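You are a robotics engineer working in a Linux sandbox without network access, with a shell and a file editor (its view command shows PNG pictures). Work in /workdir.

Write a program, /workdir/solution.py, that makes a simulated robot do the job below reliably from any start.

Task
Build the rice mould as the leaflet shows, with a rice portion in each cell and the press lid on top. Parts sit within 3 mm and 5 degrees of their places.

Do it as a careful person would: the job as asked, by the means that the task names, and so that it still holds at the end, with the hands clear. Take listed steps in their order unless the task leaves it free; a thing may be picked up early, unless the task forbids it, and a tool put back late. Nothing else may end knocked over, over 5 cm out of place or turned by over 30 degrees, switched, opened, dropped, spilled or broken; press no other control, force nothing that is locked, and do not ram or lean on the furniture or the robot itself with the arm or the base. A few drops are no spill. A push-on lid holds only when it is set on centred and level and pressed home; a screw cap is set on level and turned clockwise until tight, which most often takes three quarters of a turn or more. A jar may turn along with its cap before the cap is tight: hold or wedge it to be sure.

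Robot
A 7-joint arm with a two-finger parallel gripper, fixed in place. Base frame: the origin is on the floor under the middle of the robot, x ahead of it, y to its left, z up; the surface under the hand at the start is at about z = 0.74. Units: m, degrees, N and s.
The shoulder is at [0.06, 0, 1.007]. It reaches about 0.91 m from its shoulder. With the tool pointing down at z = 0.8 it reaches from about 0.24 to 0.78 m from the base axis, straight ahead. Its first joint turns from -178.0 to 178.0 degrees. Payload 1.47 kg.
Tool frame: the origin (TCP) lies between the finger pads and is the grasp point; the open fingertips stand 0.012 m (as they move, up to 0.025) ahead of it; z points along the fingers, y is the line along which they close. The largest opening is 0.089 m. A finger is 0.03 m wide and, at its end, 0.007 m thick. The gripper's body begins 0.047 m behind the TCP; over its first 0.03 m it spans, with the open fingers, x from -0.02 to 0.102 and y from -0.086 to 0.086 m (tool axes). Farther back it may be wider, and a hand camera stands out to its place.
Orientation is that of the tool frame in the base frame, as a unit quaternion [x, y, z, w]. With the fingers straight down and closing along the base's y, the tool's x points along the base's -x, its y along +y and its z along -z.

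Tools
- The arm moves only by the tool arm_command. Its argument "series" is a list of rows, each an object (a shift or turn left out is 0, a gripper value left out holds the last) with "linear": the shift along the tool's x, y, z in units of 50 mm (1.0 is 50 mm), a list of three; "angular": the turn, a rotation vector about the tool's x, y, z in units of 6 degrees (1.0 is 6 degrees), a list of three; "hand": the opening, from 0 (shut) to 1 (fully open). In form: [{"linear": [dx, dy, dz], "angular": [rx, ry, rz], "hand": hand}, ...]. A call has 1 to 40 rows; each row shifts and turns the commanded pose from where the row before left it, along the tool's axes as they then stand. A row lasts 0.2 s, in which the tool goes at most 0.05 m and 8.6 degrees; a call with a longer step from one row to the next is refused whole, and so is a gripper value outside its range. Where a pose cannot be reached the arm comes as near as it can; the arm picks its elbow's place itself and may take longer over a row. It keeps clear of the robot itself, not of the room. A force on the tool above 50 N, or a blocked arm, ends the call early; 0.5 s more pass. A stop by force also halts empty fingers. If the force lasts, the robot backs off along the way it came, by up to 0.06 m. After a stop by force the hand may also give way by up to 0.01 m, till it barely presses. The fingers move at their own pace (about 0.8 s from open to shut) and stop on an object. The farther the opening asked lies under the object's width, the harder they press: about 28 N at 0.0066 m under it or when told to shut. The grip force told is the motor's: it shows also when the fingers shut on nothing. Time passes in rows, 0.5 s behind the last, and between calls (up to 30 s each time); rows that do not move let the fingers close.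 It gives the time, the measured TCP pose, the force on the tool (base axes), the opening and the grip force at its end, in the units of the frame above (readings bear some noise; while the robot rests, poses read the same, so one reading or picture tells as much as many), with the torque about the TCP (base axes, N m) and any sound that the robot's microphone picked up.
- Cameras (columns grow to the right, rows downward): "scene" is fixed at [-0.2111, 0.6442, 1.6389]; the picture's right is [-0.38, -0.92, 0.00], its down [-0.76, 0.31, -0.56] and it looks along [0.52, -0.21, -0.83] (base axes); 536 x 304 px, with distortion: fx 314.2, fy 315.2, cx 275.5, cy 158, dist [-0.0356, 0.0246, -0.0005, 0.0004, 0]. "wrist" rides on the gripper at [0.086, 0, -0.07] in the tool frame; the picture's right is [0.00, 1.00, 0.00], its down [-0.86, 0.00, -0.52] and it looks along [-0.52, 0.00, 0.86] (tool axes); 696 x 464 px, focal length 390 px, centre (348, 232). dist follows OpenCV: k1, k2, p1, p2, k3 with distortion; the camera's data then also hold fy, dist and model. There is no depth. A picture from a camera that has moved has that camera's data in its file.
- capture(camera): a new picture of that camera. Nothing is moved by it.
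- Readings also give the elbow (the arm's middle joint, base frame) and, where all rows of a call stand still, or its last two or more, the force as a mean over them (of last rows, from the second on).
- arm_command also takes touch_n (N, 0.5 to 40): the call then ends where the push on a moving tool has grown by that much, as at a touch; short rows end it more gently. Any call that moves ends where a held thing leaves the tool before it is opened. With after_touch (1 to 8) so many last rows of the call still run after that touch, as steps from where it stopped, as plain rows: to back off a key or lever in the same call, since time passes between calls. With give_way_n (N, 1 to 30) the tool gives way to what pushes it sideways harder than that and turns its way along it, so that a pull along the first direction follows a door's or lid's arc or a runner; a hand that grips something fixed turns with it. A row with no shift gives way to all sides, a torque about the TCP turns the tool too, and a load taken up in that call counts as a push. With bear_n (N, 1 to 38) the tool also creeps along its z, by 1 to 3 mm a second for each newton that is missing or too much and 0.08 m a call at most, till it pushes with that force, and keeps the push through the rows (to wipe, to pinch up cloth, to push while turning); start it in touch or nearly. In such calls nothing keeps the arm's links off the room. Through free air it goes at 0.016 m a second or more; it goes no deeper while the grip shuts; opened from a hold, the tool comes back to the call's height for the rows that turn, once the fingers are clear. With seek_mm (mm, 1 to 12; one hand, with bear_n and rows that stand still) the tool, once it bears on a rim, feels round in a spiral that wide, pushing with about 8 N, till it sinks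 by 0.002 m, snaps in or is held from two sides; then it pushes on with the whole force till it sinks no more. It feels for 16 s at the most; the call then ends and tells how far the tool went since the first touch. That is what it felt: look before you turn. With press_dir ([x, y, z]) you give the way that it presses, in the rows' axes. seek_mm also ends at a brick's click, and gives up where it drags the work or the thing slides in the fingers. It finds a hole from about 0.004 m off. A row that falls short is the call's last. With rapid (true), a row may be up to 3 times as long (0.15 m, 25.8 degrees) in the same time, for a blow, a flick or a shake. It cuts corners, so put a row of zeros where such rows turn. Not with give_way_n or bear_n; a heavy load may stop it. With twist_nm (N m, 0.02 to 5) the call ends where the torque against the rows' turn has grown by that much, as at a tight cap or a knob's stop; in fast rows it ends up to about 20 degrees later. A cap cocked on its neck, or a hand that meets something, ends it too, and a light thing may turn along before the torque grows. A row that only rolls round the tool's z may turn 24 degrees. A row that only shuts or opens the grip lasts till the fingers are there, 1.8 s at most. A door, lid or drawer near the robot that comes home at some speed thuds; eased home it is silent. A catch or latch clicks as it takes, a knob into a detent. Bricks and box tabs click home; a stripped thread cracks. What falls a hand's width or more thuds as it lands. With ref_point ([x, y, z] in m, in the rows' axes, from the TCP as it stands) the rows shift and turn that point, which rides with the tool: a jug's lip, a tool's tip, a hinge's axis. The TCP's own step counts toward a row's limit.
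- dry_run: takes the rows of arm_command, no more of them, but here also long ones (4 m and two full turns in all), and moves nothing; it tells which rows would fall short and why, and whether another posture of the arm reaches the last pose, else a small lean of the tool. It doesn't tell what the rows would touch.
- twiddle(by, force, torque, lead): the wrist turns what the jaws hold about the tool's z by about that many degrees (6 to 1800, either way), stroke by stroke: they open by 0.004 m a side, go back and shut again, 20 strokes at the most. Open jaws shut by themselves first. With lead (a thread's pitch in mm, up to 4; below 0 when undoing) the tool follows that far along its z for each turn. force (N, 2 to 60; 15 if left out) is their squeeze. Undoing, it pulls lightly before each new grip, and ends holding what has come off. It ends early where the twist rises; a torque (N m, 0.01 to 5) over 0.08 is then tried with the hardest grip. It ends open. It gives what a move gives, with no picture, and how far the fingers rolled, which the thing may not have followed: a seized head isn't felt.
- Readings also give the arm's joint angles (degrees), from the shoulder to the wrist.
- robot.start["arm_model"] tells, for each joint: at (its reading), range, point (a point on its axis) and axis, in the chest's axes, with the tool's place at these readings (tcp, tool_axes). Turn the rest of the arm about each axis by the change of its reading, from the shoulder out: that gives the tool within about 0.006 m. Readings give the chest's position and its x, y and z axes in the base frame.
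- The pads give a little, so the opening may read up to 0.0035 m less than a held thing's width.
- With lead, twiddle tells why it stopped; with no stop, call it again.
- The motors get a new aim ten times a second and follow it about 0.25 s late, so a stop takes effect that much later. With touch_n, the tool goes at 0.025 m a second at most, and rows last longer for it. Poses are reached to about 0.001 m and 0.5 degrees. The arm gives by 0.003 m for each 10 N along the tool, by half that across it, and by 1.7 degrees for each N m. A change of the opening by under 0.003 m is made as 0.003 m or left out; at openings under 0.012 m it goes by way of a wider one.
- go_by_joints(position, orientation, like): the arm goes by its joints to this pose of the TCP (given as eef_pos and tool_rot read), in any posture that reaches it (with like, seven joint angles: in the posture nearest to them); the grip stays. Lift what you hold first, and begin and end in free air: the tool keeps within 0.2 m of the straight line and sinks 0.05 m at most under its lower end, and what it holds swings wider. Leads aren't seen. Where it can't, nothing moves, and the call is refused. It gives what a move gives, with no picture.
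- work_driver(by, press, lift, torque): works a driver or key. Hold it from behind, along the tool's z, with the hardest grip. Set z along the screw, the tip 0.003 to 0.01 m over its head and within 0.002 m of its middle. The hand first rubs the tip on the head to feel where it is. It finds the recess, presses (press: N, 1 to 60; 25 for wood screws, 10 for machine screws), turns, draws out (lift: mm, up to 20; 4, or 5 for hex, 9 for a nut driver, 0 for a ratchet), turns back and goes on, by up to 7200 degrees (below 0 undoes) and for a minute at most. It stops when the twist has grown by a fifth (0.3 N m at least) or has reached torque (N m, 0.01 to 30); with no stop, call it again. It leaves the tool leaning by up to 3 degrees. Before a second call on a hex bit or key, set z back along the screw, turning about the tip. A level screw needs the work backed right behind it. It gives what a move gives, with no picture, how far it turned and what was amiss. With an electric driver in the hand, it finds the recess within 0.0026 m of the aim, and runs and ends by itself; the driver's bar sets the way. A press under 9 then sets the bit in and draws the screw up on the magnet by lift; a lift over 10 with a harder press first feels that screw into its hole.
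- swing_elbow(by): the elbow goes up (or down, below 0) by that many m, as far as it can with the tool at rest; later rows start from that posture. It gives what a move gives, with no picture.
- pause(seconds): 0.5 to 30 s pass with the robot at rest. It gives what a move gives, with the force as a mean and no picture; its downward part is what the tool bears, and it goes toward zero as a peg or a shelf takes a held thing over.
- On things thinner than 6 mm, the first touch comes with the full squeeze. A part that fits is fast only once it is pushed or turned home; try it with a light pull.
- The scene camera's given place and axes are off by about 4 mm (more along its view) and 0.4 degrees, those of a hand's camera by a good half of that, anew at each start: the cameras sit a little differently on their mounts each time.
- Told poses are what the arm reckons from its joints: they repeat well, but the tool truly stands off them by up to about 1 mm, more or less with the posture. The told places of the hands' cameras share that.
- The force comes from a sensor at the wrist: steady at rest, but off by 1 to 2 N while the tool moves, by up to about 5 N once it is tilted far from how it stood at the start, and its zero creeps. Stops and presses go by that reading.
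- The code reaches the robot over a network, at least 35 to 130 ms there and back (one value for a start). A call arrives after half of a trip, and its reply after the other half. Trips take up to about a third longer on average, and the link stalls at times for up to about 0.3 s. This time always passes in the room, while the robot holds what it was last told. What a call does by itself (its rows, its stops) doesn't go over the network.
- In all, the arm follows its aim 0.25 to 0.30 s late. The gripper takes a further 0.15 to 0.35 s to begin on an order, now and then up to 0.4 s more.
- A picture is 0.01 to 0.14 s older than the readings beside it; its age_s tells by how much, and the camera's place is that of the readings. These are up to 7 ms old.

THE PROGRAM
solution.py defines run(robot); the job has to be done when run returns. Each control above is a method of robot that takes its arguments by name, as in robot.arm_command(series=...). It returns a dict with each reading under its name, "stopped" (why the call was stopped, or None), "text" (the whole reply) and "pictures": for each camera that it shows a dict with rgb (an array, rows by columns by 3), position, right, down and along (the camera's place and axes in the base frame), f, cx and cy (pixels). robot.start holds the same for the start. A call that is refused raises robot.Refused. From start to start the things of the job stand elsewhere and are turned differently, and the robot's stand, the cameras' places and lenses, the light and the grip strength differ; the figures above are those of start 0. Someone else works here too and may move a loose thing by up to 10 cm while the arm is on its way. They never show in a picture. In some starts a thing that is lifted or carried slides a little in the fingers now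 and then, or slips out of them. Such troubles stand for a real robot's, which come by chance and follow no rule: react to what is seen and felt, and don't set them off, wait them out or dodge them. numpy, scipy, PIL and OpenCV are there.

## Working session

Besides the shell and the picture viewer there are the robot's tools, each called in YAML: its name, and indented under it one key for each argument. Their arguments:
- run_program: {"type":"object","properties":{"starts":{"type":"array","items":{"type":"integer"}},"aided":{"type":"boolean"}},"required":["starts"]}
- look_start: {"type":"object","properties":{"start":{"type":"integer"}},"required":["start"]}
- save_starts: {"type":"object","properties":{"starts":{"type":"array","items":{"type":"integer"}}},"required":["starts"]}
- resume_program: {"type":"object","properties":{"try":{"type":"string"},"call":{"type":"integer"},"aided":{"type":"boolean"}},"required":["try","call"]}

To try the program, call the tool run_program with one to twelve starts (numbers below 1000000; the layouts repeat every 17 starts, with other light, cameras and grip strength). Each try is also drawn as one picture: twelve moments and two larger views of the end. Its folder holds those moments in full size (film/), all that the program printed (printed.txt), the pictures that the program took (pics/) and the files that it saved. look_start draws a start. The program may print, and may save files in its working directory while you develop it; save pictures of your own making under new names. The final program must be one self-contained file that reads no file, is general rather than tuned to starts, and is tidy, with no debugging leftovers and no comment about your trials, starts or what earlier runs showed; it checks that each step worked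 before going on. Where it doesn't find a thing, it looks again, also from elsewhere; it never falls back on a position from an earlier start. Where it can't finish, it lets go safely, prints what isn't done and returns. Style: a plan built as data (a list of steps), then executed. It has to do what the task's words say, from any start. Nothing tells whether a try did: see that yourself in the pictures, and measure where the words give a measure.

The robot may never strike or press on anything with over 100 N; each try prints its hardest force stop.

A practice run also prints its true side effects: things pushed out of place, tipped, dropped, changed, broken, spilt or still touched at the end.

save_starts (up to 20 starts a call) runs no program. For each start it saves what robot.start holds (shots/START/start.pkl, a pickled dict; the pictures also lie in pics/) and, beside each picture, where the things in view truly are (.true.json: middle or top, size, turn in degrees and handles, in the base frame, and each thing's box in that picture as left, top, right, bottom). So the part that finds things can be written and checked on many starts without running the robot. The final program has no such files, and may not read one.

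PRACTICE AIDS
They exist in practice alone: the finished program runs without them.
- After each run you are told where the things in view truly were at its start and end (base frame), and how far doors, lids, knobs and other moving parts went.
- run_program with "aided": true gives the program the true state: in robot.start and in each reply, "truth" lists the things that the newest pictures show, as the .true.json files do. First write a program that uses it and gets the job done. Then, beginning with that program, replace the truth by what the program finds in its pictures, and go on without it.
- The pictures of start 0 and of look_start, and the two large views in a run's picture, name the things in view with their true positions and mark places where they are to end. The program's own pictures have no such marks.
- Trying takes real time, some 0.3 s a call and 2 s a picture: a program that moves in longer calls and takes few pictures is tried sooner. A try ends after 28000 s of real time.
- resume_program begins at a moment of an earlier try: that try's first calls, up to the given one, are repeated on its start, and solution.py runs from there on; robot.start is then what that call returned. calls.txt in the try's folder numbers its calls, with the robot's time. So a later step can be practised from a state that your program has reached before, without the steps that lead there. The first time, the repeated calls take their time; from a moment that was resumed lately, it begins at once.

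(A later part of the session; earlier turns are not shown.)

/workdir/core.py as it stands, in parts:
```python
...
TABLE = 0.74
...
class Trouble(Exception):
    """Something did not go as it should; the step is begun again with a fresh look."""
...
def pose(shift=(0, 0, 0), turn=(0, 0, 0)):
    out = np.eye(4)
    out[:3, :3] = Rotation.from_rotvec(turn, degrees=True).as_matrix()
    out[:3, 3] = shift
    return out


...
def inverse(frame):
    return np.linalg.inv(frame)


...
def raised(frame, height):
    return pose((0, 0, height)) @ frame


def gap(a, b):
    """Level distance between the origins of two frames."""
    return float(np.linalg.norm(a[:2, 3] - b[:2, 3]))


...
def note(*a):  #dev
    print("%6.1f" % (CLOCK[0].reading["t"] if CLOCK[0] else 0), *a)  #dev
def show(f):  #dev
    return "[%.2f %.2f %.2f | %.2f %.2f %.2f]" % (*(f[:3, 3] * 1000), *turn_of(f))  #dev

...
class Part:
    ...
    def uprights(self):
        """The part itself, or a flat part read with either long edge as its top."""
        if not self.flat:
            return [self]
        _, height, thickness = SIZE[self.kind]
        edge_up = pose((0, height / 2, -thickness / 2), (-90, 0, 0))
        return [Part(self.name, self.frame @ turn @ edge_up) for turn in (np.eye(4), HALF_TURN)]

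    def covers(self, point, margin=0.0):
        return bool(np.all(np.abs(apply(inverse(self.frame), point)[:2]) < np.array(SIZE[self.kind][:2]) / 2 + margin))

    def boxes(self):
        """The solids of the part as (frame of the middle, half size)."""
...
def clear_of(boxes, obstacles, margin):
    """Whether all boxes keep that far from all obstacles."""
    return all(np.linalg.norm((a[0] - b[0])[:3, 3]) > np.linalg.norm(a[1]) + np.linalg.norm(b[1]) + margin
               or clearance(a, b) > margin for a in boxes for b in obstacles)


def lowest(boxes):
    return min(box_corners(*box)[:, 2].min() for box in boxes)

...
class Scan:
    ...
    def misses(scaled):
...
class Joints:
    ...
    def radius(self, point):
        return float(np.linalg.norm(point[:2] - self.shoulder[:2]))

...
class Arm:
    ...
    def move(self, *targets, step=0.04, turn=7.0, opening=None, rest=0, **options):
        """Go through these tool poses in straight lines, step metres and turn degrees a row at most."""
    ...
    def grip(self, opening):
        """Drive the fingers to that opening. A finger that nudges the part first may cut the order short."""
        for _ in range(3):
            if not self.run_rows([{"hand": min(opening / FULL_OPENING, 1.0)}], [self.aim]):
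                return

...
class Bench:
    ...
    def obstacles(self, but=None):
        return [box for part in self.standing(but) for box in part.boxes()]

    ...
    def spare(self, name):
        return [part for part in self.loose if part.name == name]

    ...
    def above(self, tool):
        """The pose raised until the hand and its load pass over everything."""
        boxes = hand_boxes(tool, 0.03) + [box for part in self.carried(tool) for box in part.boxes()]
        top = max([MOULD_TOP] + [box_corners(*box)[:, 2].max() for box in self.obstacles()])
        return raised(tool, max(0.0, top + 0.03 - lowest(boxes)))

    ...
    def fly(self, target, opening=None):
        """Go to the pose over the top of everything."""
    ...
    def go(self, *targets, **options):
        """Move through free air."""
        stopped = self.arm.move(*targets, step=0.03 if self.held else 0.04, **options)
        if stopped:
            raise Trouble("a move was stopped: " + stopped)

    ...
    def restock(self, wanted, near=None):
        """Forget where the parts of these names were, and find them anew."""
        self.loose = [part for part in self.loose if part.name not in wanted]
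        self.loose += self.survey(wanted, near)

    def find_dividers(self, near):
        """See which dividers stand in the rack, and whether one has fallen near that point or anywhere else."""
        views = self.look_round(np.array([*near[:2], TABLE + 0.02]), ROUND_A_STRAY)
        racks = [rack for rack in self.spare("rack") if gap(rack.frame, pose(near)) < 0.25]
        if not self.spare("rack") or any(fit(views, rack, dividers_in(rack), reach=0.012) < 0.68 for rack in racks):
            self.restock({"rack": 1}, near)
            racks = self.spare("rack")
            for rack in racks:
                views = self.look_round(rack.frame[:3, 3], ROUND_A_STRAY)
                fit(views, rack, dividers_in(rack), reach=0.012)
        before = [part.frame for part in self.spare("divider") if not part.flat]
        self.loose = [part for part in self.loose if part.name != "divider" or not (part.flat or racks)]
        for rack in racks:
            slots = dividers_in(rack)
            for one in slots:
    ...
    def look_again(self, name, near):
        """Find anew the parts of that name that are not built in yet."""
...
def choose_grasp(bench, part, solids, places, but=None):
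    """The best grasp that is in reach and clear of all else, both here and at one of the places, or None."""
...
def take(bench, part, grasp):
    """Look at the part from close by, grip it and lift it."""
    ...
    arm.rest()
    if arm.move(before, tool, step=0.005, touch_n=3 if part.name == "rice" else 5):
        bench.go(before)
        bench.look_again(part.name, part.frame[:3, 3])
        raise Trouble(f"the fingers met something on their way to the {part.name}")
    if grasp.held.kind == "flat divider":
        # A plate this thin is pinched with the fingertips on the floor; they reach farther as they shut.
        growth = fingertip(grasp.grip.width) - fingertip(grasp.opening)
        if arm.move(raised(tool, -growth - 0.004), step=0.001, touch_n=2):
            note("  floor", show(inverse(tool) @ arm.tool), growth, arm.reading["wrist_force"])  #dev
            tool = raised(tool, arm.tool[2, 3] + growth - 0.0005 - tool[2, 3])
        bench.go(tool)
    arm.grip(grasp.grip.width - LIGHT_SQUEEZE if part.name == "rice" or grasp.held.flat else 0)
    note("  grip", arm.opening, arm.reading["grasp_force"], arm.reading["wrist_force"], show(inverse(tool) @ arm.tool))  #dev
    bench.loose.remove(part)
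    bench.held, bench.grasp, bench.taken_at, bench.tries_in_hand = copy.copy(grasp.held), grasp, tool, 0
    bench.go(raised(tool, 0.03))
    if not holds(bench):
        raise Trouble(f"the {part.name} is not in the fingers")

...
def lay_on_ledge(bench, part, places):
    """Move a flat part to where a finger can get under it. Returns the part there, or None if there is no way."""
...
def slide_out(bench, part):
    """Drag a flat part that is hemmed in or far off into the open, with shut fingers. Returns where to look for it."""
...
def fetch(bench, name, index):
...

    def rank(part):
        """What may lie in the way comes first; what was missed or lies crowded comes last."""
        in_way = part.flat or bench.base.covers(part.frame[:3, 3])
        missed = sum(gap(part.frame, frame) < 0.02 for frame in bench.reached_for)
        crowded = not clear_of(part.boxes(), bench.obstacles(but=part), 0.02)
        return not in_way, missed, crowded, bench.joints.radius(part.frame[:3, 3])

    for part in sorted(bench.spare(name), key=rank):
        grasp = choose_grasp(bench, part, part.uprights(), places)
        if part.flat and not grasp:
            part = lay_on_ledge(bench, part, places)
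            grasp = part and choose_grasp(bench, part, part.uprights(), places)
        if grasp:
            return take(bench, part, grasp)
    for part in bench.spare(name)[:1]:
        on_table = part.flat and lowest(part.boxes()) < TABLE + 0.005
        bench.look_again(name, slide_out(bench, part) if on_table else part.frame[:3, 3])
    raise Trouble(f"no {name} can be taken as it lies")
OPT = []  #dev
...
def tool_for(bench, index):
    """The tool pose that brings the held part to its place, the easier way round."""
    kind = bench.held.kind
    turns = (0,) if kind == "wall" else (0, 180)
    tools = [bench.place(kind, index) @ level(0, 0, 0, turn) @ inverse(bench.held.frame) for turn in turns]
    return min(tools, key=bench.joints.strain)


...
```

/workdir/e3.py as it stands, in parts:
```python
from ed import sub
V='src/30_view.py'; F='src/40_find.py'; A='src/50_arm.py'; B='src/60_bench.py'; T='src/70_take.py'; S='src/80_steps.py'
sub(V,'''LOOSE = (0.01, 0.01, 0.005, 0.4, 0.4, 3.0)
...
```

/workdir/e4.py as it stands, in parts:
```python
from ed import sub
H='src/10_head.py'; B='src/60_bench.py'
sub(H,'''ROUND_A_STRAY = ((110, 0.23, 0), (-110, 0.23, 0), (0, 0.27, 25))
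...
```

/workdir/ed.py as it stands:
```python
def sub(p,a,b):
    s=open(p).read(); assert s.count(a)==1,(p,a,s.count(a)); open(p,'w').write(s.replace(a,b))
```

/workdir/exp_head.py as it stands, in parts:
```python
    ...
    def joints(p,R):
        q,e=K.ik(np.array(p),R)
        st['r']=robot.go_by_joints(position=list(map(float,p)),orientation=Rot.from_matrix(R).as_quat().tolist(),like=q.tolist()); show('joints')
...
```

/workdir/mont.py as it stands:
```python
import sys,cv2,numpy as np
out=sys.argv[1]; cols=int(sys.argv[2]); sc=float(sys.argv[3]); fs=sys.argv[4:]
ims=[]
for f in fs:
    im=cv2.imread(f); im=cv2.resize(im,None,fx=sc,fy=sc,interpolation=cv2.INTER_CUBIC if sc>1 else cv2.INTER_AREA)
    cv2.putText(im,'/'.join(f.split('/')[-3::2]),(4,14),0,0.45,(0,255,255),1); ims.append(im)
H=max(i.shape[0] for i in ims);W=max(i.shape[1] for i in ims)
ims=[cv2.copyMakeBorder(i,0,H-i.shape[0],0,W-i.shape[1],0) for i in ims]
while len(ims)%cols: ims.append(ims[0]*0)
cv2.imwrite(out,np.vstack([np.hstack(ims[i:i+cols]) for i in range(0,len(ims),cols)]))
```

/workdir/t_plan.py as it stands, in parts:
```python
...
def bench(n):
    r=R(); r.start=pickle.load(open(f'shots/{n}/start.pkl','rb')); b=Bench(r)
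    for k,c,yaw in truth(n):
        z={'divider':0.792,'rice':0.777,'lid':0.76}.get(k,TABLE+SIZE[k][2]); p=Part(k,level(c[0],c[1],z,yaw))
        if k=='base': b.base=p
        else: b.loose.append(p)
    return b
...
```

```bash
cd /workdir && for s in 9 12; do echo "=== $s"; sed -n '/== divider 1/,$p' runs/059_start$s/printed.txt | grep -vE '^ \[|inhand|hold q|held|track|let go|dip|^ *[0-9.]+ TROUBLE|grasp divider|check|confirm|seat 0 ' | cut -c1-170; done
```

```text
=== 9
 171.4 == divider 1
 184.1   grip 0.0038 25.3 [0.3, -0.5, 0.1] [-0.19 0.06 0.14 | 0.17 0.03 -0.23]
 188.9 DROPPED divider 0.54
divider 1: dropped
 188.9 LOST divider [669.16 108.95 876.17 | -0.34 -3.24 169.76]
 210.0   in rack 5 of 6
 225.2   stray 0.98 0.99 [613.09 107.19 743.63 | 0.60 -1.09 75.05] lean 1
 225.2   stray at [613.10 107.33 744.00 | 0.00 0.00 75.07]
 225.2   TRUTH [('ider', [0.662, 0.341, 0.772], -96.0, 0), ('ider', [0.659, 0.305, 0.772], -96.0, 0), ('ider', [0.655, 0.269, 0.772], -96.0, 0), ('ider', [0.651, 0.233, 0
 239.8   grip 0.0038 25.3 [0.1, -0.2, 0.4] [-0.17 -0.10 0.30 | -0.09 -0.08 -0.03]
 258.2   placed T(0.0 0.7 0.0 yaw 1 tilt 0)
 258.2 == divider 6
 274.3   grip 0.0038 25.3 [0.2, -0.3, 0.3] [0.12 0.65 0.32 | 0.19 0.22 -0.33]
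 294.7   placed T(0.4 0.9 0.0 yaw 1 tilt 0)
 294.7 == divider 3
 309.4   grip 0.0038 25.2 [0.0, -0.7, 0.5] [0.20 0.32 0.44 | -0.12 0.13 0.04]
 328.0   placed T(-0.9 1.1 0.0 yaw 1 tilt 0)
 328.0 == divider 4
 344.8   grip 0.0038 25.8 [0.2, -0.4, 0.6] [-0.15 0.12 -0.06 | 0.04 0.12 -0.01]
 363.6   placed T(-0.3 0.3 0.0 yaw 1 tilt 0)
 363.6 == divider 2
 381.4   grip 0.0038 25.9 [-0.2, -0.6, 1.7] [0.66 0.56 -0.46 | 0.03 0.35 -0.03]
 402.8   placed T(-0.8 1.0 0.0 yaw 1 tilt 0)
 402.8 == divider 5
 402.8 grasp flat_divider r 0.531 0 0 0 0.0035 0.04 eye 0.091
 402.8   slide [-34.62 -20.04 0.00 | 0.00 0.00 0.00] [613.10 107.33 768.20 | 180.00 0.00 0.00]
 417.5   on it [0.58 -0.25 -0.03 | -0.11 -0.11 -0.00] [0.4, -0.1, 1.0]
 419.5   slid [579.98 87.67 767.93 | 180.00 0.18 0.00] [1.1, 0.8, 3.4]
 437.0   in rack 0 of 1
 437.0   stray 1.00 1.00 [583.18 88.10 744.04 | 0.78 -1.81 75.58] lean 2
 437.0   stray at [583.34 88.67 744.00 | 0.00 0.00 75.33]
divider 5: no divider can be taken as it lies
 437.0 grasp flat_divider r 0.531 0 0 0 0.0035 0.04 eye 0.091
 437.0   ledge rack [-70.00 35.00 4.00 | 0.00 0.00 0.00]
 449.3   floor [-0.29 0.31 2.02 | 0.00 0.00 -0.03] 0.0021902941176470576 [0.0, -0.3, 0.5]
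 451.8   grip 0.0399 18.3 [0.1, -0.4, 0.0] [-0.09 0.26 -0.41 | -0.16 0.02 -0.03]
 455.8   ledge moved [-0.74 0.59 0.00 | 0.00 0.00 0.53]
 481.7   grip 0.0077 27.7 [-3.2, -1.6, 12.6] [1.00 7.27 -3.12 | -1.53 0.22 0.03]
 502.2   placed T(-0.1 1.6 0.0 yaw 1 tilt 180)
END                                                                                                                                                                       
=== 12
 127.7 == divider 1
 138.8   grip 0.0038 22.4 [0.3, -0.1, -0.3] [0.29 -0.53 0.59 | 0.12 -0.02 -0.18]
 143.3 DROPPED divider 0.45
divider 1: dropped
 143.3 LOST divider [504.66 234.34 875.36 | 1.36 -3.47 -143.13]
 227.2 survey {'rack': []}
 227.2   in rack 5 of 6
 227.2   stray 0.98 0.95 [487.71 257.68 766.44 | -4.97 -0.14 4.51] lean 5
 227.2   stray at [487.71 257.68 766.44 | -4.97 -0.14 4.51]
 227.2   TRUTH [('ider', [0.396, 0.43, 0.772], -56.0, 0), ('ider', [0.416, 0.4, 0.772], -56.0, 0), ('ider', [0.436, 0.37, 0.772], -56.0, 0), ('ider', [0.456, 0.34, 0.772]
 227.2 grasp flat_divider r 0.499 0 0 0 0.0035 0.04 eye 0.091
 227.2   ledge lid [-70.00 36.00 4.00 | 0.00 0.00 0.00]
 241.1   floor [-0.32 0.47 1.51 | 0.04 -0.03 0.02] 0.0021902941176470576 [0.2, -0.4, 0.3]
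 243.0   grip 0.0378 0.2 [0.0, -0.1, 0.1] [-0.09 0.20 0.21 | 0.04 0.08 0.03]
divider 1: the divider is not in the fingers
 243.8 LOST flat divider [488.04 256.99 796.39 | -4.93 -0.23 4.36]
 329.2 survey {'rack': []}
 329.2   in rack 5 of 6
 329.2   stray 0.99 0.95 [488.34 255.47 766.41 | -4.75 -0.01 4.58] lean 5
 329.2   stray at [488.34 255.47 766.41 | -4.75 -0.01 4.58]
 329.2   TRUTH [('ider', [0.396, 0.43, 0.772], -56.0, 0), ('ider', [0.416, 0.4, 0.772], -56.0, 0), ('ider', [0.436, 0.37, 0.772], -56.0, 0), ('ider', [0.456, 0.34, 0.772]
 329.2 grasp flat_divider r 0.499 0 0 0 0.0035 0.04 eye 0.091
 329.2   ledge lid [-70.00 36.00 4.00 | 0.00 0.00 0.00]
 344.6   floor [0.13 0.05 1.53 | 0.16 -0.00 -0.06] 0.0021902941176470576 [-0.2, -0.4, 0.8]
 347.0   grip 0.0378 0.1 [0.0, -0.1, -0.1] [0.42 0.21 -0.09 | 0.05 -0.01 -0.06]
divider 1: the divider is not in the fingers
 347.8 LOST flat divider [488.70 254.98 795.61 | -4.70 -0.11 4.59]
 375.4 survey {'rack': [0.96]}
 392.0   in rack 5 of 6
 392.0   stray 0.34 0.97 [500.85 241.61 760.72 | 26.35 14.43 14.32] lean 30
 392.0   stray at [500.85 241.61 760.72 | 26.35 14.43 14.32]
 392.0   TRUTH [('ider', [0.396, 0.43, 0.772], -56.0, 0), ('ider', [0.416, 0.4, 0.772], -56.0, 0), ('ider', [0.436, 0.37, 0.772], -56.0, 0), ('ider', [0.456, 0.34, 0.772]
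 392.0 grasp flat_divider r 0.503 0.008 0 0 0.0035 0.066 eye 0.086
 392.0   ledge lid [-70.00 36.00 4.00 | 0.00 0.00 0.00]
 409.6   grip 0.064 0.2 [0.3, -0.7, -0.1] [0.62 -0.13 -0.11 | -0.04 0.14 0.00]
divider 1: the divider is not in the fingers
 410.5 LOST flat divider [501.51 241.11 790.71 | 26.30 14.47 14.22]
 427.8 survey {'rack': [0.76]}
 442.9   in rack 5 of 6
 442.9   stray 0.33 0.96 [500.72 241.57 760.93 | 26.13 14.58 14.23] lean 30
 442.9   stray at [500.72 241.57 760.93 | 26.13 14.58 14.23]
 442.9   TRUTH [('ider', [0.396, 0.43, 0.772], -56.0, 0), ('ider', [0.416, 0.4, 0.772], -56.0, 0), ('ider', [0.436, 0.37, 0.772], -56.0, 0), ('ider', [0.456, 0.34, 0.772]
 442.9 grasp flat_divider r 0.502 0.008 0 0 0.0035 0.066 eye 0.086
 442.9   ledge lid [-70.00 36.00 4.00 | 0.00 0.00 0.00]
 452.9   TRUTH [('ider', [0.396, 0.43, 0.772], -56.0, 0), ('ider', [0.416, 0.4, 0.772], -56.0, 0), ('ider', [0.436, 0.37, 0.772], -56.0, 0), ('ider', [0.456, 0.34, 0.772]
 468.9 survey {'rack': [0.77]}
 484.1   in rack 5 of 6
 484.1   stray 0.33 0.96 [500.84 241.32 760.63 | 26.12 14.44 14.07] lean 30
 484.1   stray at [500.84 241.32 760.63 | 26.12 14.44 14.07]
divider 1: the divider is not where it was
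 484.1 grasp flat_divider r 0.502 0.008 0 0 0.0035 0.066 eye 0.086
 484.1   ledge lid [-70.00 36.00 4.00 | 0.00 0.00 0.00]
 502.1   grip 0.064 0.0 [0.5, -0.6, 0.2] [0.08 0.43 -0.53 | -0.07 -0.04 0.09]
divider 1: the divider is not in the fingers
 502.9 LOST flat divider [500.75 241.52 791.31 | 25.96 14.29 13.88]
 520.2 survey {'rack': [0.77]}
 535.3   in rack 5 of 6
 535.3   stray 0.34 0.97 [501.15 241.14 760.26 | 26.29 14.23 14.45] lean 30
 535.3   stray at [501.15 241.14 760.26 | 26.29 14.23 14.45]
 535.3   TRUTH [('ider', [0.396, 0.43, 0.772], -56.0, 0), ('ider', [0.416, 0.4, 0.772], -56.0, 0), ('ider', [0.436, 0.37, 0.772], -56.0, 0), ('ider', [0.456, 0.34, 0.772]
 535.3 grasp flat_divider r 0.503 0.008 0 0 0.0035 0.066 eye 0.086
 535.3   ledge lid [-70.00 36.00 4.00 | 0.00 0.00 0.00]
 553.0   grip 0.064 0.0 [0.7, -0.6, -0.1] [0.56 -0.24 -0.16 | -0.01 0.37 -0.13]
divider 1: the divider is not in the fingers
 553.8 LOST flat divider [500.84 241.33 790.51 | 26.71 14.38 14.47]
 571.5 survey {'rack': [0.78]}
 586.8   in rack 5 of 6
 586.8   stray 0.34 0.95 [501.16 240.95 759.75 | 26.26 14.19 14.45] lean 30
 586.8   stray at [501.16 240.95 759.75 | 26.26 14.19 14.45]
 586.8   TRUTH [('ider', [0.396, 0.43, 0.772], -56.0, 0), ('ider', [0.416, 0.4, 0.772], -56.0, 0), ('ider', [0.436, 0.37, 0.772], -56.0, 0), ('ider', [0.456, 0.34, 0.772]
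 586.8 grasp flat_divider r 0.503 0.008 0 0 0.0035 0.066 eye 0.086
 586.8   ledge lid [-70.00 36.00 4.00 | 0.00 0.00 0.00]
 605.1   grip 0.064 0.1 [0.5, -0.8, 0.1] [-0.16 0.43 -0.15 | 0.01 -0.00 -0.11]
divider 1: the divider is not in the fingers
 605.9 LOST flat divider [501.27 240.87 789.51 | 26.46 14.30 14.54]
 623.2 survey {'rack': [0.76]}
 638.4   in rack 5 of 6
 638.4   stray 0.34 0.97 [501.07 241.26 760.38 | 25.78 14.26 13.62] lean 29
 638.4   stray at [501.07 241.26 760.38 | 25.78 14.26 13.62]
 638.4   TRUTH [('ider', [0.396, 0.43, 0.772], -56.0, 0), ('ider', [0.416, 0.4, 0.772], -56.0, 0), ('ider', [0.436, 0.37, 0.772], -56.0, 0), ('ider', [0.456, 0.34, 0.772]
 638.4 grasp flat_divider r 0.503 0.008 0 0 0.0035 0.066 eye 0.086
 638.4   ledge lid [-70.00 36.00 4.00 | 0.00 0.00 0.00]
 648.4   TRUTH [('ider', [0.396, 0.43, 0.772], -56.0, 0), ('ider', [0.416, 0.4, 0.772], -56.0, 0), ('ider', [0.436, 0.37, 0.772], -56.0, 0), ('ider', [0.456, 0.34, 0.772]
 664.3 survey {'rack': [0.77]}
 679.4   in rack 5 of 6
 679.4   stray 0.34 0.96 [500.95 241.20 760.41 | 26.08 14.23 13.79] lean 30
 679.4   stray at [500.95 241.20 760.41 | 26.08 14.23 13.79]
divider 1: the divider is not where it was
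Not done: divider 1, divider 6, divider 3, divider 4, divider 2, divider 5
END                                                                                                                                                                       
```

```bash
cd /workdir && grep -E "TRUTH" runs/059_start12/printed.txt | sed -n '2,5p' | sed 's/.*0.31, 0.772\], -56.0, 0)//' ; grep -nE "^ *(2[23][0-9]|24[0-9]|39[0-9]|40[0-9]|41[0-9])\.[0-9]" runs/059_start12/printed.txt | grep -vE "TRUTH|grasp div" | cut -c1-200; cat pics_at.py; ls runs/059_start12/pics | wc -l
```

```text
, ('ider', [0.491, 0.258, 0.764], -95.0, 90)]
, ('ider', [0.491, 0.256, 0.764], -92.0, 90)]
, ('ider', [0.502, 0.242, 0.756], -56.0, 63), ('rack', [0.446, 0.355, 0.751], -56.0, 0)]
, ('ider', [0.502, 0.242, 0.756], -56.0, 63), ('rack', [0.446, 0.355, 0.751], -56.0, 0)]
55: 227.2 survey {'rack': []}
56: 227.2   in rack 5 of 6
57: 227.2   stray 0.98 0.95 [487.71 257.68 766.44 | -4.97 -0.14 4.51] lean 5
58: 227.2   stray at [487.71 257.68 766.44 | -4.97 -0.14 4.51]
61: 227.2 grasp flat_divider r 0.499 0 0 0 0.0035 0.04 eye 0.091
62: 227.2   ledge lid [-70.00 36.00 4.00 | 0.00 0.00 0.00]
63: 236.2   confirm 0.90 2 [1.06 -0.26 0.00 | 0.00 0.00 -0.13] T(2.2 0.5 -0.4 yaw -9 tilt 90)
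64: 241.1   floor [-0.32 0.47 1.51 | 0.04 -0.03 0.02] 0.0021902941176470576 [0.2, -0.4, 0.3]
65: 243.0   grip 0.0378 0.2 [0.0, -0.1, 0.1] [-0.09 0.20 0.21 | 0.04 0.08 0.03]
67: 243.8 TROUBLE the divider is not in the fingers
68: 243.8 LOST flat divider [488.04 256.99 796.39 | -4.93 -0.23 4.36]
84: 392.0   in rack 5 of 6
85: 392.0   stray 0.34 0.97 [500.85 241.61 760.72 | 26.35 14.43 14.32] lean 30
86: 392.0   stray at [500.85 241.61 760.72 | 26.35 14.43 14.32]
89: 392.0 grasp flat_divider r 0.503 0.008 0 0 0.0035 0.066 eye 0.086
90: 392.0   ledge lid [-70.00 36.00 4.00 | 0.00 0.00 0.00]
91: 409.6   grip 0.064 0.2 [0.3, -0.7, -0.1] [0.62 -0.13 -0.11 | -0.04 0.14 0.00]
93: 410.5 TROUBLE the divider is not in the fingers
94: 410.5 LOST flat divider [501.51 241.11 790.71 | 26.30 14.47 14.22]
import sys,glob,json,re
d=sys.argv[1]; calls=[l.split() for l in open(d+'/calls.txt')]
caps=[float(c[1]) for c in calls if len(c)>3 and c[3]=='capture']
pics=sorted(glob.glob(d+'/pics/*_wrist.png'),key=lambda p:int(p.split('/')[-1].split('_')[0]))[1:]
assert len(caps)==len(pics),(len(caps),len(pics))
for t in sys.argv[2:]: print(pics[min(range(len(caps)),key=lambda k:abs(caps[k]-float(t)))],end=' ')
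222
```

```bash
cd /workdir && cat src/40_find.py
```

```text
# ---------------------------------------------------------------- finding parts anywhere in a picture

class Overhead:
    """A picture spread out on a level plane, as if seen from straight above."""

    def __init__(self, view, height, grain):
        rows, columns = view.free.shape
        border = view.ground([(0, 0), (columns, 0), (0, rows), (columns, rows)], height)[:, :2]
        eye = view.camera[:2, 3]
        self.low = np.maximum(border.min(0), eye - 0.5)
        high = np.minimum(border.max(0), eye + 0.5)
        xs, ys = (np.arange(a, max(b, a + 2 * grain), grain) for a, b in zip(self.low, high))
        points = np.stack([*np.meshgrid(xs, ys), np.full((len(ys), len(xs)), height)], -1)
        self.pixels, self.view, self.grain = view.project(points), view, grain
        self.free = self.spread(view.free.astype(np.float32)) > 0.99

    def spread(self, image):
        return self.view.sample(image, self.pixels)

    def place(self, column, row):
        return self.low + self.grain * np.array([column, row])


def candidates(view, kind, height, count):
    """Level poses at which the outline of the part's top face lies best on edges of the part's colour."""
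    plan = Overhead(view, height, 0.002)
    rgb = cv2.GaussianBlur(plan.spread(cv2.GaussianBlur(view.rgb, (0, 0), 0.8)), (0, 0), 0.6)
    dx, dy = (cv2.Sobel(rgb, cv2.CV_32F, *order) / 8 for order in ((1, 0), (0, 1)))
    cosine, sine = (dx * dx - dy * dy).sum(2), 2 * (dx * dy).sum(2)
    strength = np.hypot(cosine, sine)
    weight = (cv2.dilate(plan.spread(view.colour(kind) * view.free), np.ones((5, 5)))
              * cv2.erode(plan.free.astype(np.uint8), np.ones((5, 5))))
    if not weight.any():
        return []
    cosine, sine = (weight * part / (strength + 60) for part in (cosine, sine))
    points = OUTLINES[kind]
    half = int(np.hypot(*SIZE[kind][:2]) / 2 / plan.grain) + 4
    best, best_yaw = np.zeros(weight.shape, np.float32), np.zeros(weight.shape)
    for yaw in np.arange(0, 180, 2.0):
        turned = pose(turn=(0, 0, yaw))
        cell = (apply(turned, points["at"])[:, :2] / plan.grain).round().astype(int) + half
        side = apply(turned, points["side"])
        score = 0
        for image, share in ((cosine, side[:, 0] ** 2 - side[:, 1] ** 2), (sine, 2 * side[:, 0] * side[:, 1])):
            kernel = np.zeros((2 * half + 1,) * 2, np.float32)
            np.add.at(kernel, (cell[:, 1], cell[:, 0]), share * points["weight"])
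            kernel = cv2.GaussianBlur(kernel, (0, 0), 0.7)
            score = score + cv2.filter2D(image, -1, kernel, borderType=cv2.BORDER_CONSTANT)
        best_yaw[score > best] = yaw
        best = np.maximum(best, score)
    best /= points["weight"].sum()
    found = []
    while len(found) < count and best.max() > 0.12:
        row, column = np.unravel_index(best.argmax(), best.shape)
        found.append(level(*plan.place(column, row), height, best_yaw[row, column]))
        along = np.array([np.cos(np.radians(best_yaw[row, column])), np.sin(np.radians(best_yaw[row, column]))]) * 15
        ends = [tuple(int(v) for v in np.array([column, row]) + sign * along) for sign in (-1, 1)]
        cv2.line(best, *ends, 0, 7)
    return found


def colour_share(view, part):
    """How much of the part's top face shows the part's colour, and how much of that face is in view."""
    length, width, _ = SIZE[part.kind]
    face = np.array([(a * length, b * width, 0) for a in np.linspace(-0.46, 0.46, 17) for b in (-0.2, 0.0, 0.25)])
    points = apply(part.frame, face)
    seen = view.shows(points)
    if not seen.any():
        return 0.0, 0.0
    return float(view.sample(view.colour(part.kind), view.project(points[seen])).mean()), float(seen.mean())


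def slots_show(view, wall):
    """How much darker the wall's slots are than its top beside them."""
    at = np.array([(x, (SLOT_DEPTH - SIZE["wall"][1]) / 2, 0) for x in SLOT_X])
    points = apply(wall.frame, np.stack([at - 0.008 * X, at, at + 0.008 * X], 1))
    seen = view.shows(points).all(1)
    if not seen.any():
        return 0.0
    light = view.sample(view.rgb, view.project(points[seen])).mean(2)
    return float(np.median(np.abs(np.log(light[:, [0, 2]].mean(1) / (light[:, 1] + 1)))))


def ends_match(view, part, others=()):
    """How many of the part's two ends lie on an edge in the picture; none if one in view does not."""
    scan = Scan(view, part, others, 0)
    if len(scan.points) < 4:
        return 0
    across = np.abs(scan.points["along"][:, 1]) > 0.9
    outer = min(SIZE[part.kind][0], GROOVE_LENGTH) / 2 - 0.002
    ends = [across & (sign * scan.points["at"][:, 0] > outer) for sign in (-1, 1)]
    shares = [scan.matching()[end].mean() for end in ends if end.sum() >= 2]
    return len(shares) if min(shares, default=0) > 0.3 else 0


def dividers_in(rack):
    return [Part("divider", rack.frame @ level(x, 0, 0.030, 90)) for x in RACK_X]


def search(view, kind, floor=TABLE, others=()):
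    """All parts of that kind that stand at this height in the picture, the surest first, as (quality, part)."""
    found, top = [], floor + SIZE[kind][2] + LID_PADS * (kind == "lid")
    for frame in candidates(view, kind, top, 10 if kind.endswith("wall") else 4):
        for start in (frame, frame @ HALF_TURN) if kind == "wall" else (frame,):
            part = Part(kind, start)
            hidden_by = list(others) + (dividers_in(part) if kind == "rack" else [])
            quality = fit([view], part, hidden_by, reach=0.012, spread=LOOSE)
            share, in_view = colour_share(view, part)
            if kind == "wall":
                quality *= ramp(slots_show(view, part), 0.03, 0.12)
            ends = ends_match(view, part, hidden_by)
            if quality > 0.65 and share > 0.6 and in_view > 0.55 and ends and abs(part.frame[2, 3] - top) < 0.012:
                part.frame = level(*part.frame[:2, 3], top, yaw_of(part.frame))
                found.append((quality * (0.3 + 0.4 * in_view + 0.15 * ends), part))
    return distinct(found)


def search_askew(view, kind, floor):
    """Parts of that kind that lie on other things at about this height, maybe aslant, and are wholly in the picture."""
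    found = []
    for frame in candidates(view, kind, floor + SIZE[kind][2], 6 if kind == "wall" else 3):
        for start in (frame, frame @ HALF_TURN) if kind == "wall" else (frame,):
            part = Part(kind, start)
            quality = fit([view], part, (), 0.012, ASKEW[kind])
            if kind == "wall":
                quality *= ramp(slots_show(view, part), 0.03, 0.12)
            if quality > 0.8 and min(colour_share(view, part)) > 0.75 and ends_match(view, part) == 2:
                found.append((0.9 * quality, part))
    return distinct(found)


def distinct(found):
    """The surest of each group of findings that overlap."""
    kept = []
    for quality, part in sorted(found, key=lambda item: -item[0]):
        length, width, _ = SIZE[part.kind]
        offsets = [np.abs((inverse(other.frame) @ part.frame)[:2, 3]) for _, other in kept]
        if not any(dx < 0.8 * length and dy < max(0.75 * width, 0.022) for dx, dy in offsets):
            kept.append((quality, part))
    return kept


def rice_blobs(view, height):
    """Masks of the pale, yellowish patches in the picture; a patch as large as several portions is split."""
    smooth = cv2.GaussianBlur(view.rgb, (0, 0), 1.0) + 4
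    red, green, blue = np.log(smooth).transpose(2, 0, 1)
    pale = (red - green < 0.3) & (red - green > -0.12) & (red - blue > 0.06) & (green - blue < 0.33)
    mask = (pale & (smooth[..., 1] > 0.5 * view.grey) & view.free).astype(np.uint8)
    size = 2 * int(0.004 * view.focal / (view.camera[2, 3] - height)) + 1
    disc = cv2.getStructuringElement(cv2.MORPH_ELLIPSE, (size, size))
    mask = cv2.morphologyEx(cv2.morphologyEx(mask, cv2.MORPH_CLOSE, np.ones((3, 3))), cv2.MORPH_OPEN, disc)
    for contour in cv2.findContours(mask, cv2.RETR_EXTERNAL, cv2.CHAIN_APPROX_NONE)[0]:
        area = cv2.contourArea(view.ground(contour[:, 0], height)[:, :2].astype(np.float32) * 1000)
        blob = cv2.drawContours(np.zeros_like(mask), [contour], 0, 1, -1)
        if 700 < area <= 2700:
            yield blob, disc
        elif 2700 < area < 5200:
            rows, columns = np.nonzero(blob)
            points = view.ground(np.column_stack([columns, rows]), height)[:, :2]
            along = (points - points.mean(0)) @ np.linalg.eigh(np.cov(points.T))[1][:, 1]
            for side in (along < 0, along >= 0):
                half = np.zeros_like(mask)
                half[rows[side], columns[side]] = 1
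                yield half, disc


def search_rice(view, height=TABLE + 0.020):
    """Rice portions that lie free and whole in this picture, as (quality, part)."""
    light = view.rgb.mean(2)
    grain = np.abs(cv2.GaussianBlur(light, (0, 0), 0.7) - cv2.GaussianBlur(light, (0, 0), 2.5))
    found = []
    for blob, disc in rice_blobs(view, height):
        outline = view.ground(cv2.convexHull(cv2.findNonZero(blob))[:, 0], height)
        moments = cv2.moments(outline[:, :2].astype(np.float32) * 1000)
        middle = np.array([moments["m10"] / moments["m00"] / 1000, moments["m01"] / moments["m00"] / 1000, height])
        ray = middle - view.camera[:3, 3]
        # The portion's height stretches its outline along the line of sight.
        lean = ray[:2] / ray[2]
        extent = np.array([[moments["mu20"], moments["mu11"]], [moments["mu11"], moments["mu02"]]]) / moments["m00"]
        values, axes = np.linalg.eigh(extent - 75 * np.outer(lean, lean))
        whole = view.free[cv2.dilate(blob, np.ones((5, 5))) > 0].all()
        inner = cv2.erode(blob, disc) > 0
        if not (whole and inner.any() and 45 < values[0] < 130 and 125 < values[1] < 290):
            continue
        red, green, _ = np.median(view.rgb[inner], axis=0)
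        if np.median(grain[inner]) > 1.3 and red < 1.13 * green and green > 0.8 * view.grey:
            yaw = np.degrees(np.arctan2(axes[1, 1], axes[0, 1])) - RICE_SKEW
            frame = level(*middle[:2], height + SIZE["rice"][2] / 2, yaw)
            found.append((1 / (1 + lean @ lean), Part("rice", frame)))
    return found


def stands_in(views, divider, others, expected):
    """Whether the pictures are green at the divider's place in the rack and have its edges, if any shows the place."""
    points = apply(divider.frame, [(x, 0, z) for x in np.linspace(-0.025, 0.025, 6) for z in (-0.004, -0.012, -0.02)])
    shares = []
    for view in views:
        seen = view.shows(points)
        if seen.mean() > 0.5:
            green = cv2.dilate(view.colour("divider"), np.ones((9, 9)))
            shares.append(view.sample(green, view.project(points[seen])).mean())
    few_edges = sum(len(scan.points) for scan in scans_of(views, divider, others, 0)) < 60
    return min(shares, default=float(expected)) > 0.8 and (
        few_edges or fit(views, copy.copy(divider), others, 0.003, (0.005, 0.002, 0, 3.0, 0, 1.0), (0, 1, 3)) > 0.45)


def stray_green(view, known):
    """Points on the table under the green patches in the picture that no known divider accounts for."""
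    mask = ((view.colour("divider") > 0.9) & view.without(known, 0.004).free).astype(np.uint8)
    mask = cv2.morphologyEx(mask, cv2.MORPH_OPEN, np.ones((3, 3)))
    contours = cv2.findContours(mask, cv2.RETR_EXTERNAL, cv2.CHAIN_APPROX_NONE)[0]
    outlines = [view.ground(contour[:, 0], TABLE + 0.02) for contour in contours]
    return [outline.mean(0) for outline in outlines
            if 350 < cv2.contourArea(outline[:, :2].astype(np.float32) * 1000) < 5000]


def locate_stray(views, known, others, near):
    """A fallen divider near that point, posed to cover the most green and the least else in all pictures."""
    gains = []
    for view in views:
        green, may_hide = view.colour("divider"), ~view.without(others).free
        gain = green * view.without(known).free - (1 - green) * np.where(may_hide, 0.25, 0.8)
        gains.append(cv2.GaussianBlur((gain * view.free).astype(np.float32), (0, 0), 1.5))
    face = np.array([(x, y, 0) for x in np.linspace(-0.032, 0.032, 7) for y in np.linspace(-0.019, 0.019, 5)])
    random = np.random.default_rng(0)
    any_or_level = np.repeat([(1, 1, 1, 1), (0.03, 0.03, 1, 1)], 12000, axis=0)
    turns = Rotation.from_quat(random.normal(size=(24000, 4)) * any_or_level)
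    middles = near + random.normal(size=(24000, 3)) * 0.014
    for spread in np.geomspace(0.006, 0.0004, 14):
        axes = turns.as_matrix()
        points = np.einsum("nij,kj->nki", axes, face) + middles[:, None]
        scores = np.minimum(points[..., 2].min(1) - TABLE, 0) * 100
        for view, gain in zip(views, gains):
            sight = view.camera[:3, 3] - near
            facing = np.abs(axes[:, :, 2] @ sight) / np.linalg.norm(sight)
            scores += (facing + 0.1) * view.sample(gain, view.project(points)).mean(1) / len(views)
        best = np.argsort(-scores)[:150]
        frame = pose(middles[best[0]], turns[best[0]].as_rotvec(degrees=True))
        steps, parents = np.r_[np.zeros((150, 6)), random.normal(size=(150 * 29, 6)) * spread], np.tile(best, 30)
        turns, middles = Rotation.from_rotvec(steps[:, 3:] / 0.025) * turns[parents], middles[parents] + steps[:, :3]
    face_up = frame if frame[2, 2] > 0 else frame @ DOWN
    part = Part("flat divider", face_up @ pose((0, 0, SIZE["flat divider"][2] / 2)))
    fit(views, part, others, reach=0, spread=(0.003,) * 3 + (5.0,) * 3)
    quality = fit(views, part, others, reach=0, spread=(0.002,) * 3 + (3.0,) * 3)
    note("  stray %.2f %.2f" % (scores.max(), quality), show(part.frame), "lean %.0f" % lean_of(part.frame))  #dev
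    return part if quality > 0.6 else None
```

```bash
cd /workdir && python mont.py o.png 3 0.75 $(python pics_at.py runs/059_start12 150 156 236 385 391 403)
```

```text
(no output)
```

View /workdir/o.png

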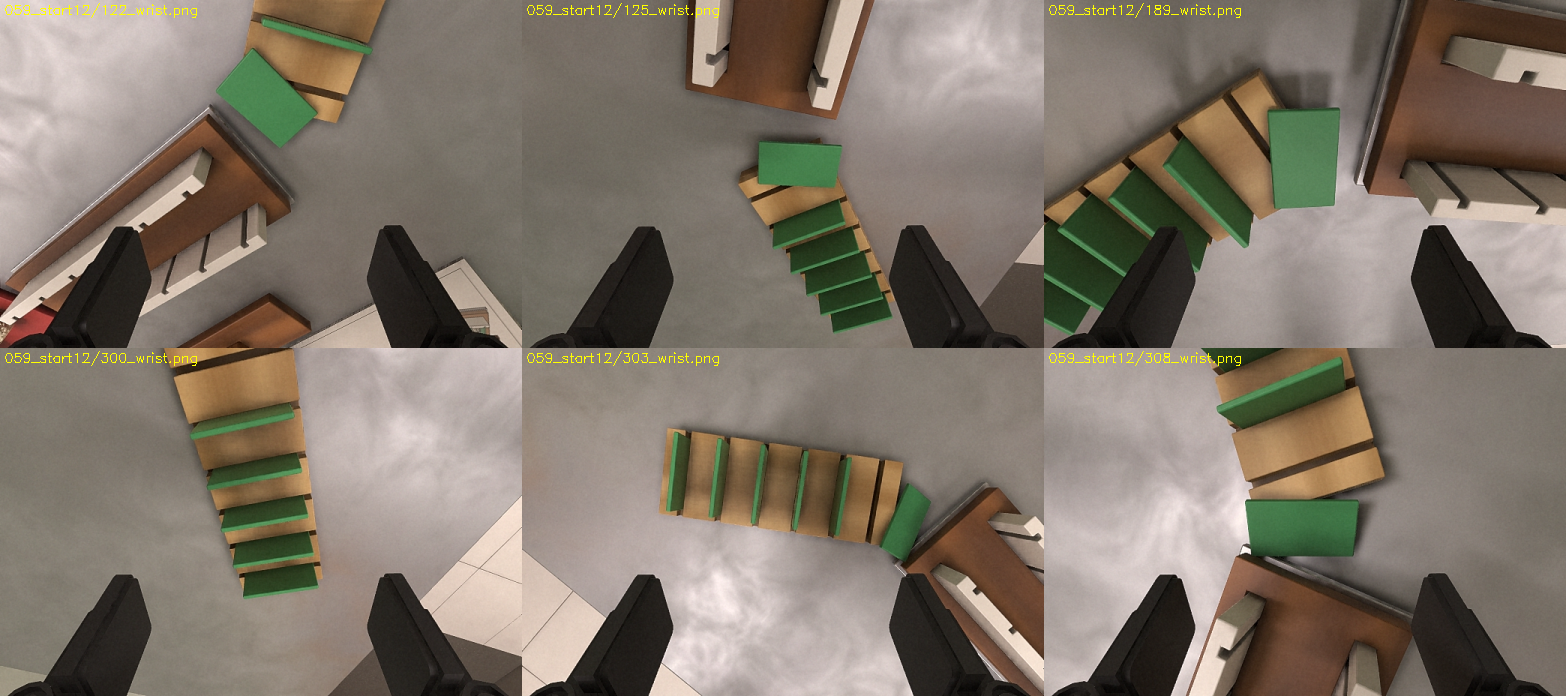

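```bash
cd /workdir && python - <<'E'
from ed import sub
sub('src/60_bench.py','''    def find_dividers(self, near):''','''    def find_rack(self, near):
        """Find the rack anew. If a fallen part hides its outline, it is still kept clear of where it was last seen."""
        before = self.spare("rack")
        self.restock({"rack": 1}, near)
        if not self.spare("rack"):
            self.loose += before

    def find_dividers(self, near):''')
sub('src/60_bench.py','''            self.restock({"rack": 1}, near)
            racks = self.spare("rack")''','''            self.find_rack(near)
            racks = self.spare("rack")''')
sub('src/60_bench.py','''                        return
        self.restock({"rack": 1}, near)''','''                        return
        self.find_rack(near)''')
sub('src/70_take.py','''        if arm.move(raised(tool, -growth - 0.004), step=0.001, touch_n=2):
            note("  floor", show(inverse(tool) @ arm.tool), growth, arm.reading["wrist_force"])  #dev
            tool = raised(tool, arm.tool[2, 3] + growth - 0.0005 - tool[2, 3])
        bench.go(tool)''','''        arm.move(raised(tool, -growth - 0.004), step=0.001, touch_n=2)
        note("  floor", show(inverse(tool) @ arm.tool), growth, arm.reading["wrist_force"])  #dev
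        tool = raised(tool, arm.tool[2, 3] + growth - 0.0005 - tool[2, 3])
        bench.go(tool)''')
sub('src/70_take.py','''    def rank(part):
        """What may lie in the way comes first; what was missed or lies crowded comes last."""
        in_way = part.flat or bench.base.covers(part.frame[:3, 3])
        missed = sum(gap(part.frame, frame) < 0.02 for frame in bench.reached_for)
        crowded = not clear_of(part.boxes(), bench.obstacles(but=part), 0.02)
        return not in_way, missed, crowded, bench.joints.radius(part.frame[:3, 3])

    for part in sorted(bench.spare(name), key=rank):
        grasp = choose_grasp(bench, part, part.uprights(), places)
        if part.flat and not grasp:
            part = lay_on_ledge(bench, part, places)
            grasp = part and choose_grasp(bench, part, part.uprights(), places)
        if grasp:
            return take(bench, part, grasp)
    for part in bench.spare(name)[:1]:
        on_table = part.flat and lowest(part.boxes()) < TABLE + 0.005
        bench.look_again(name, slide_out(bench, part) if on_table else part.frame[:3, 3])
''','''    def misses(part):
        return sum(gap(part.frame, frame) < 0.02 for frame in bench.reached_for)

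    def can_slide(part):
        return part.flat and lowest(part.boxes()) < TABLE + 0.01

    def rank(part):
        """What may lie in the way comes first; what was missed or lies crowded comes last."""
        in_way = (part.flat or bench.base.covers(part.frame[:3, 3])) and misses(part) < 2
        crowded = not clear_of(part.boxes(), bench.obstacles(but=part), 0.02)
        return not in_way, misses(part), crowded, bench.joints.radius(part.frame[:3, 3])

    for part in sorted(bench.spare(name), key=rank):
        if can_slide(part) and misses(part) >= 3:
            continue
        grasp = choose_grasp(bench, part, part.uprights(), places)
        if part.flat and not grasp:
            part = lay_on_ledge(bench, part, places)
            grasp = part and choose_grasp(bench, part, part.uprights(), places)
        if grasp:
            return take(bench, part, grasp)
    for part in bench.spare(name)[:1]:
        bench.look_again(name, slide_out(bench, part) if can_slide(part) else part.frame[:3, 3])
''')
E
sh mk.sh; cat > x_drop4.py <<'E'

DROPS = [1, 0, 0, 1]
_put = put
def put(bench):
    kind = bench.held.kind
    rng = np.random.default_rng(int(abs(bench.arm.correction[0, 3]) * 1e7) + len(DROPS))
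    if kind == "divider" and DROPS and DROPS.pop(0):
        there, here = bench.above(tool_for(bench, bench.grasp.place)), bench.above(bench.arm.goal)
        way = (there - here)[:3, 3] * (1, 1, 0)
        t = rng.uniform(0.015, 0.07)
        tool = pose(way / np.linalg.norm(way) * t) @ here @ pose(turn=(rng.uniform(-6, 6), 0, rng.uniform(-25, 25)))
        bench.fly(tool)
        bench.arm.grip(0.06)
        note("DROPPED", kind, round(t, 3))
        raise Trouble("dropped")
    _put(bench)
PLAN = PLAN[:10]
def dump(bench, kind):
    truth = bench.arm.truth or []
    truth = truth["things"] if isinstance(truth, dict) else truth
    note("  TRUTH", [(t["centre"], t["yaw"], t["tilt"]) for t in truth if kind in t["name"] and "rack" not in t["name"] and (3 < t["tilt"] < 177 or t["centre"][2] not in (0.772, 0.786))])
E
cat core.py x_drop4.py > solution.py && python -c "import solution"
```

```text
(no output)
```

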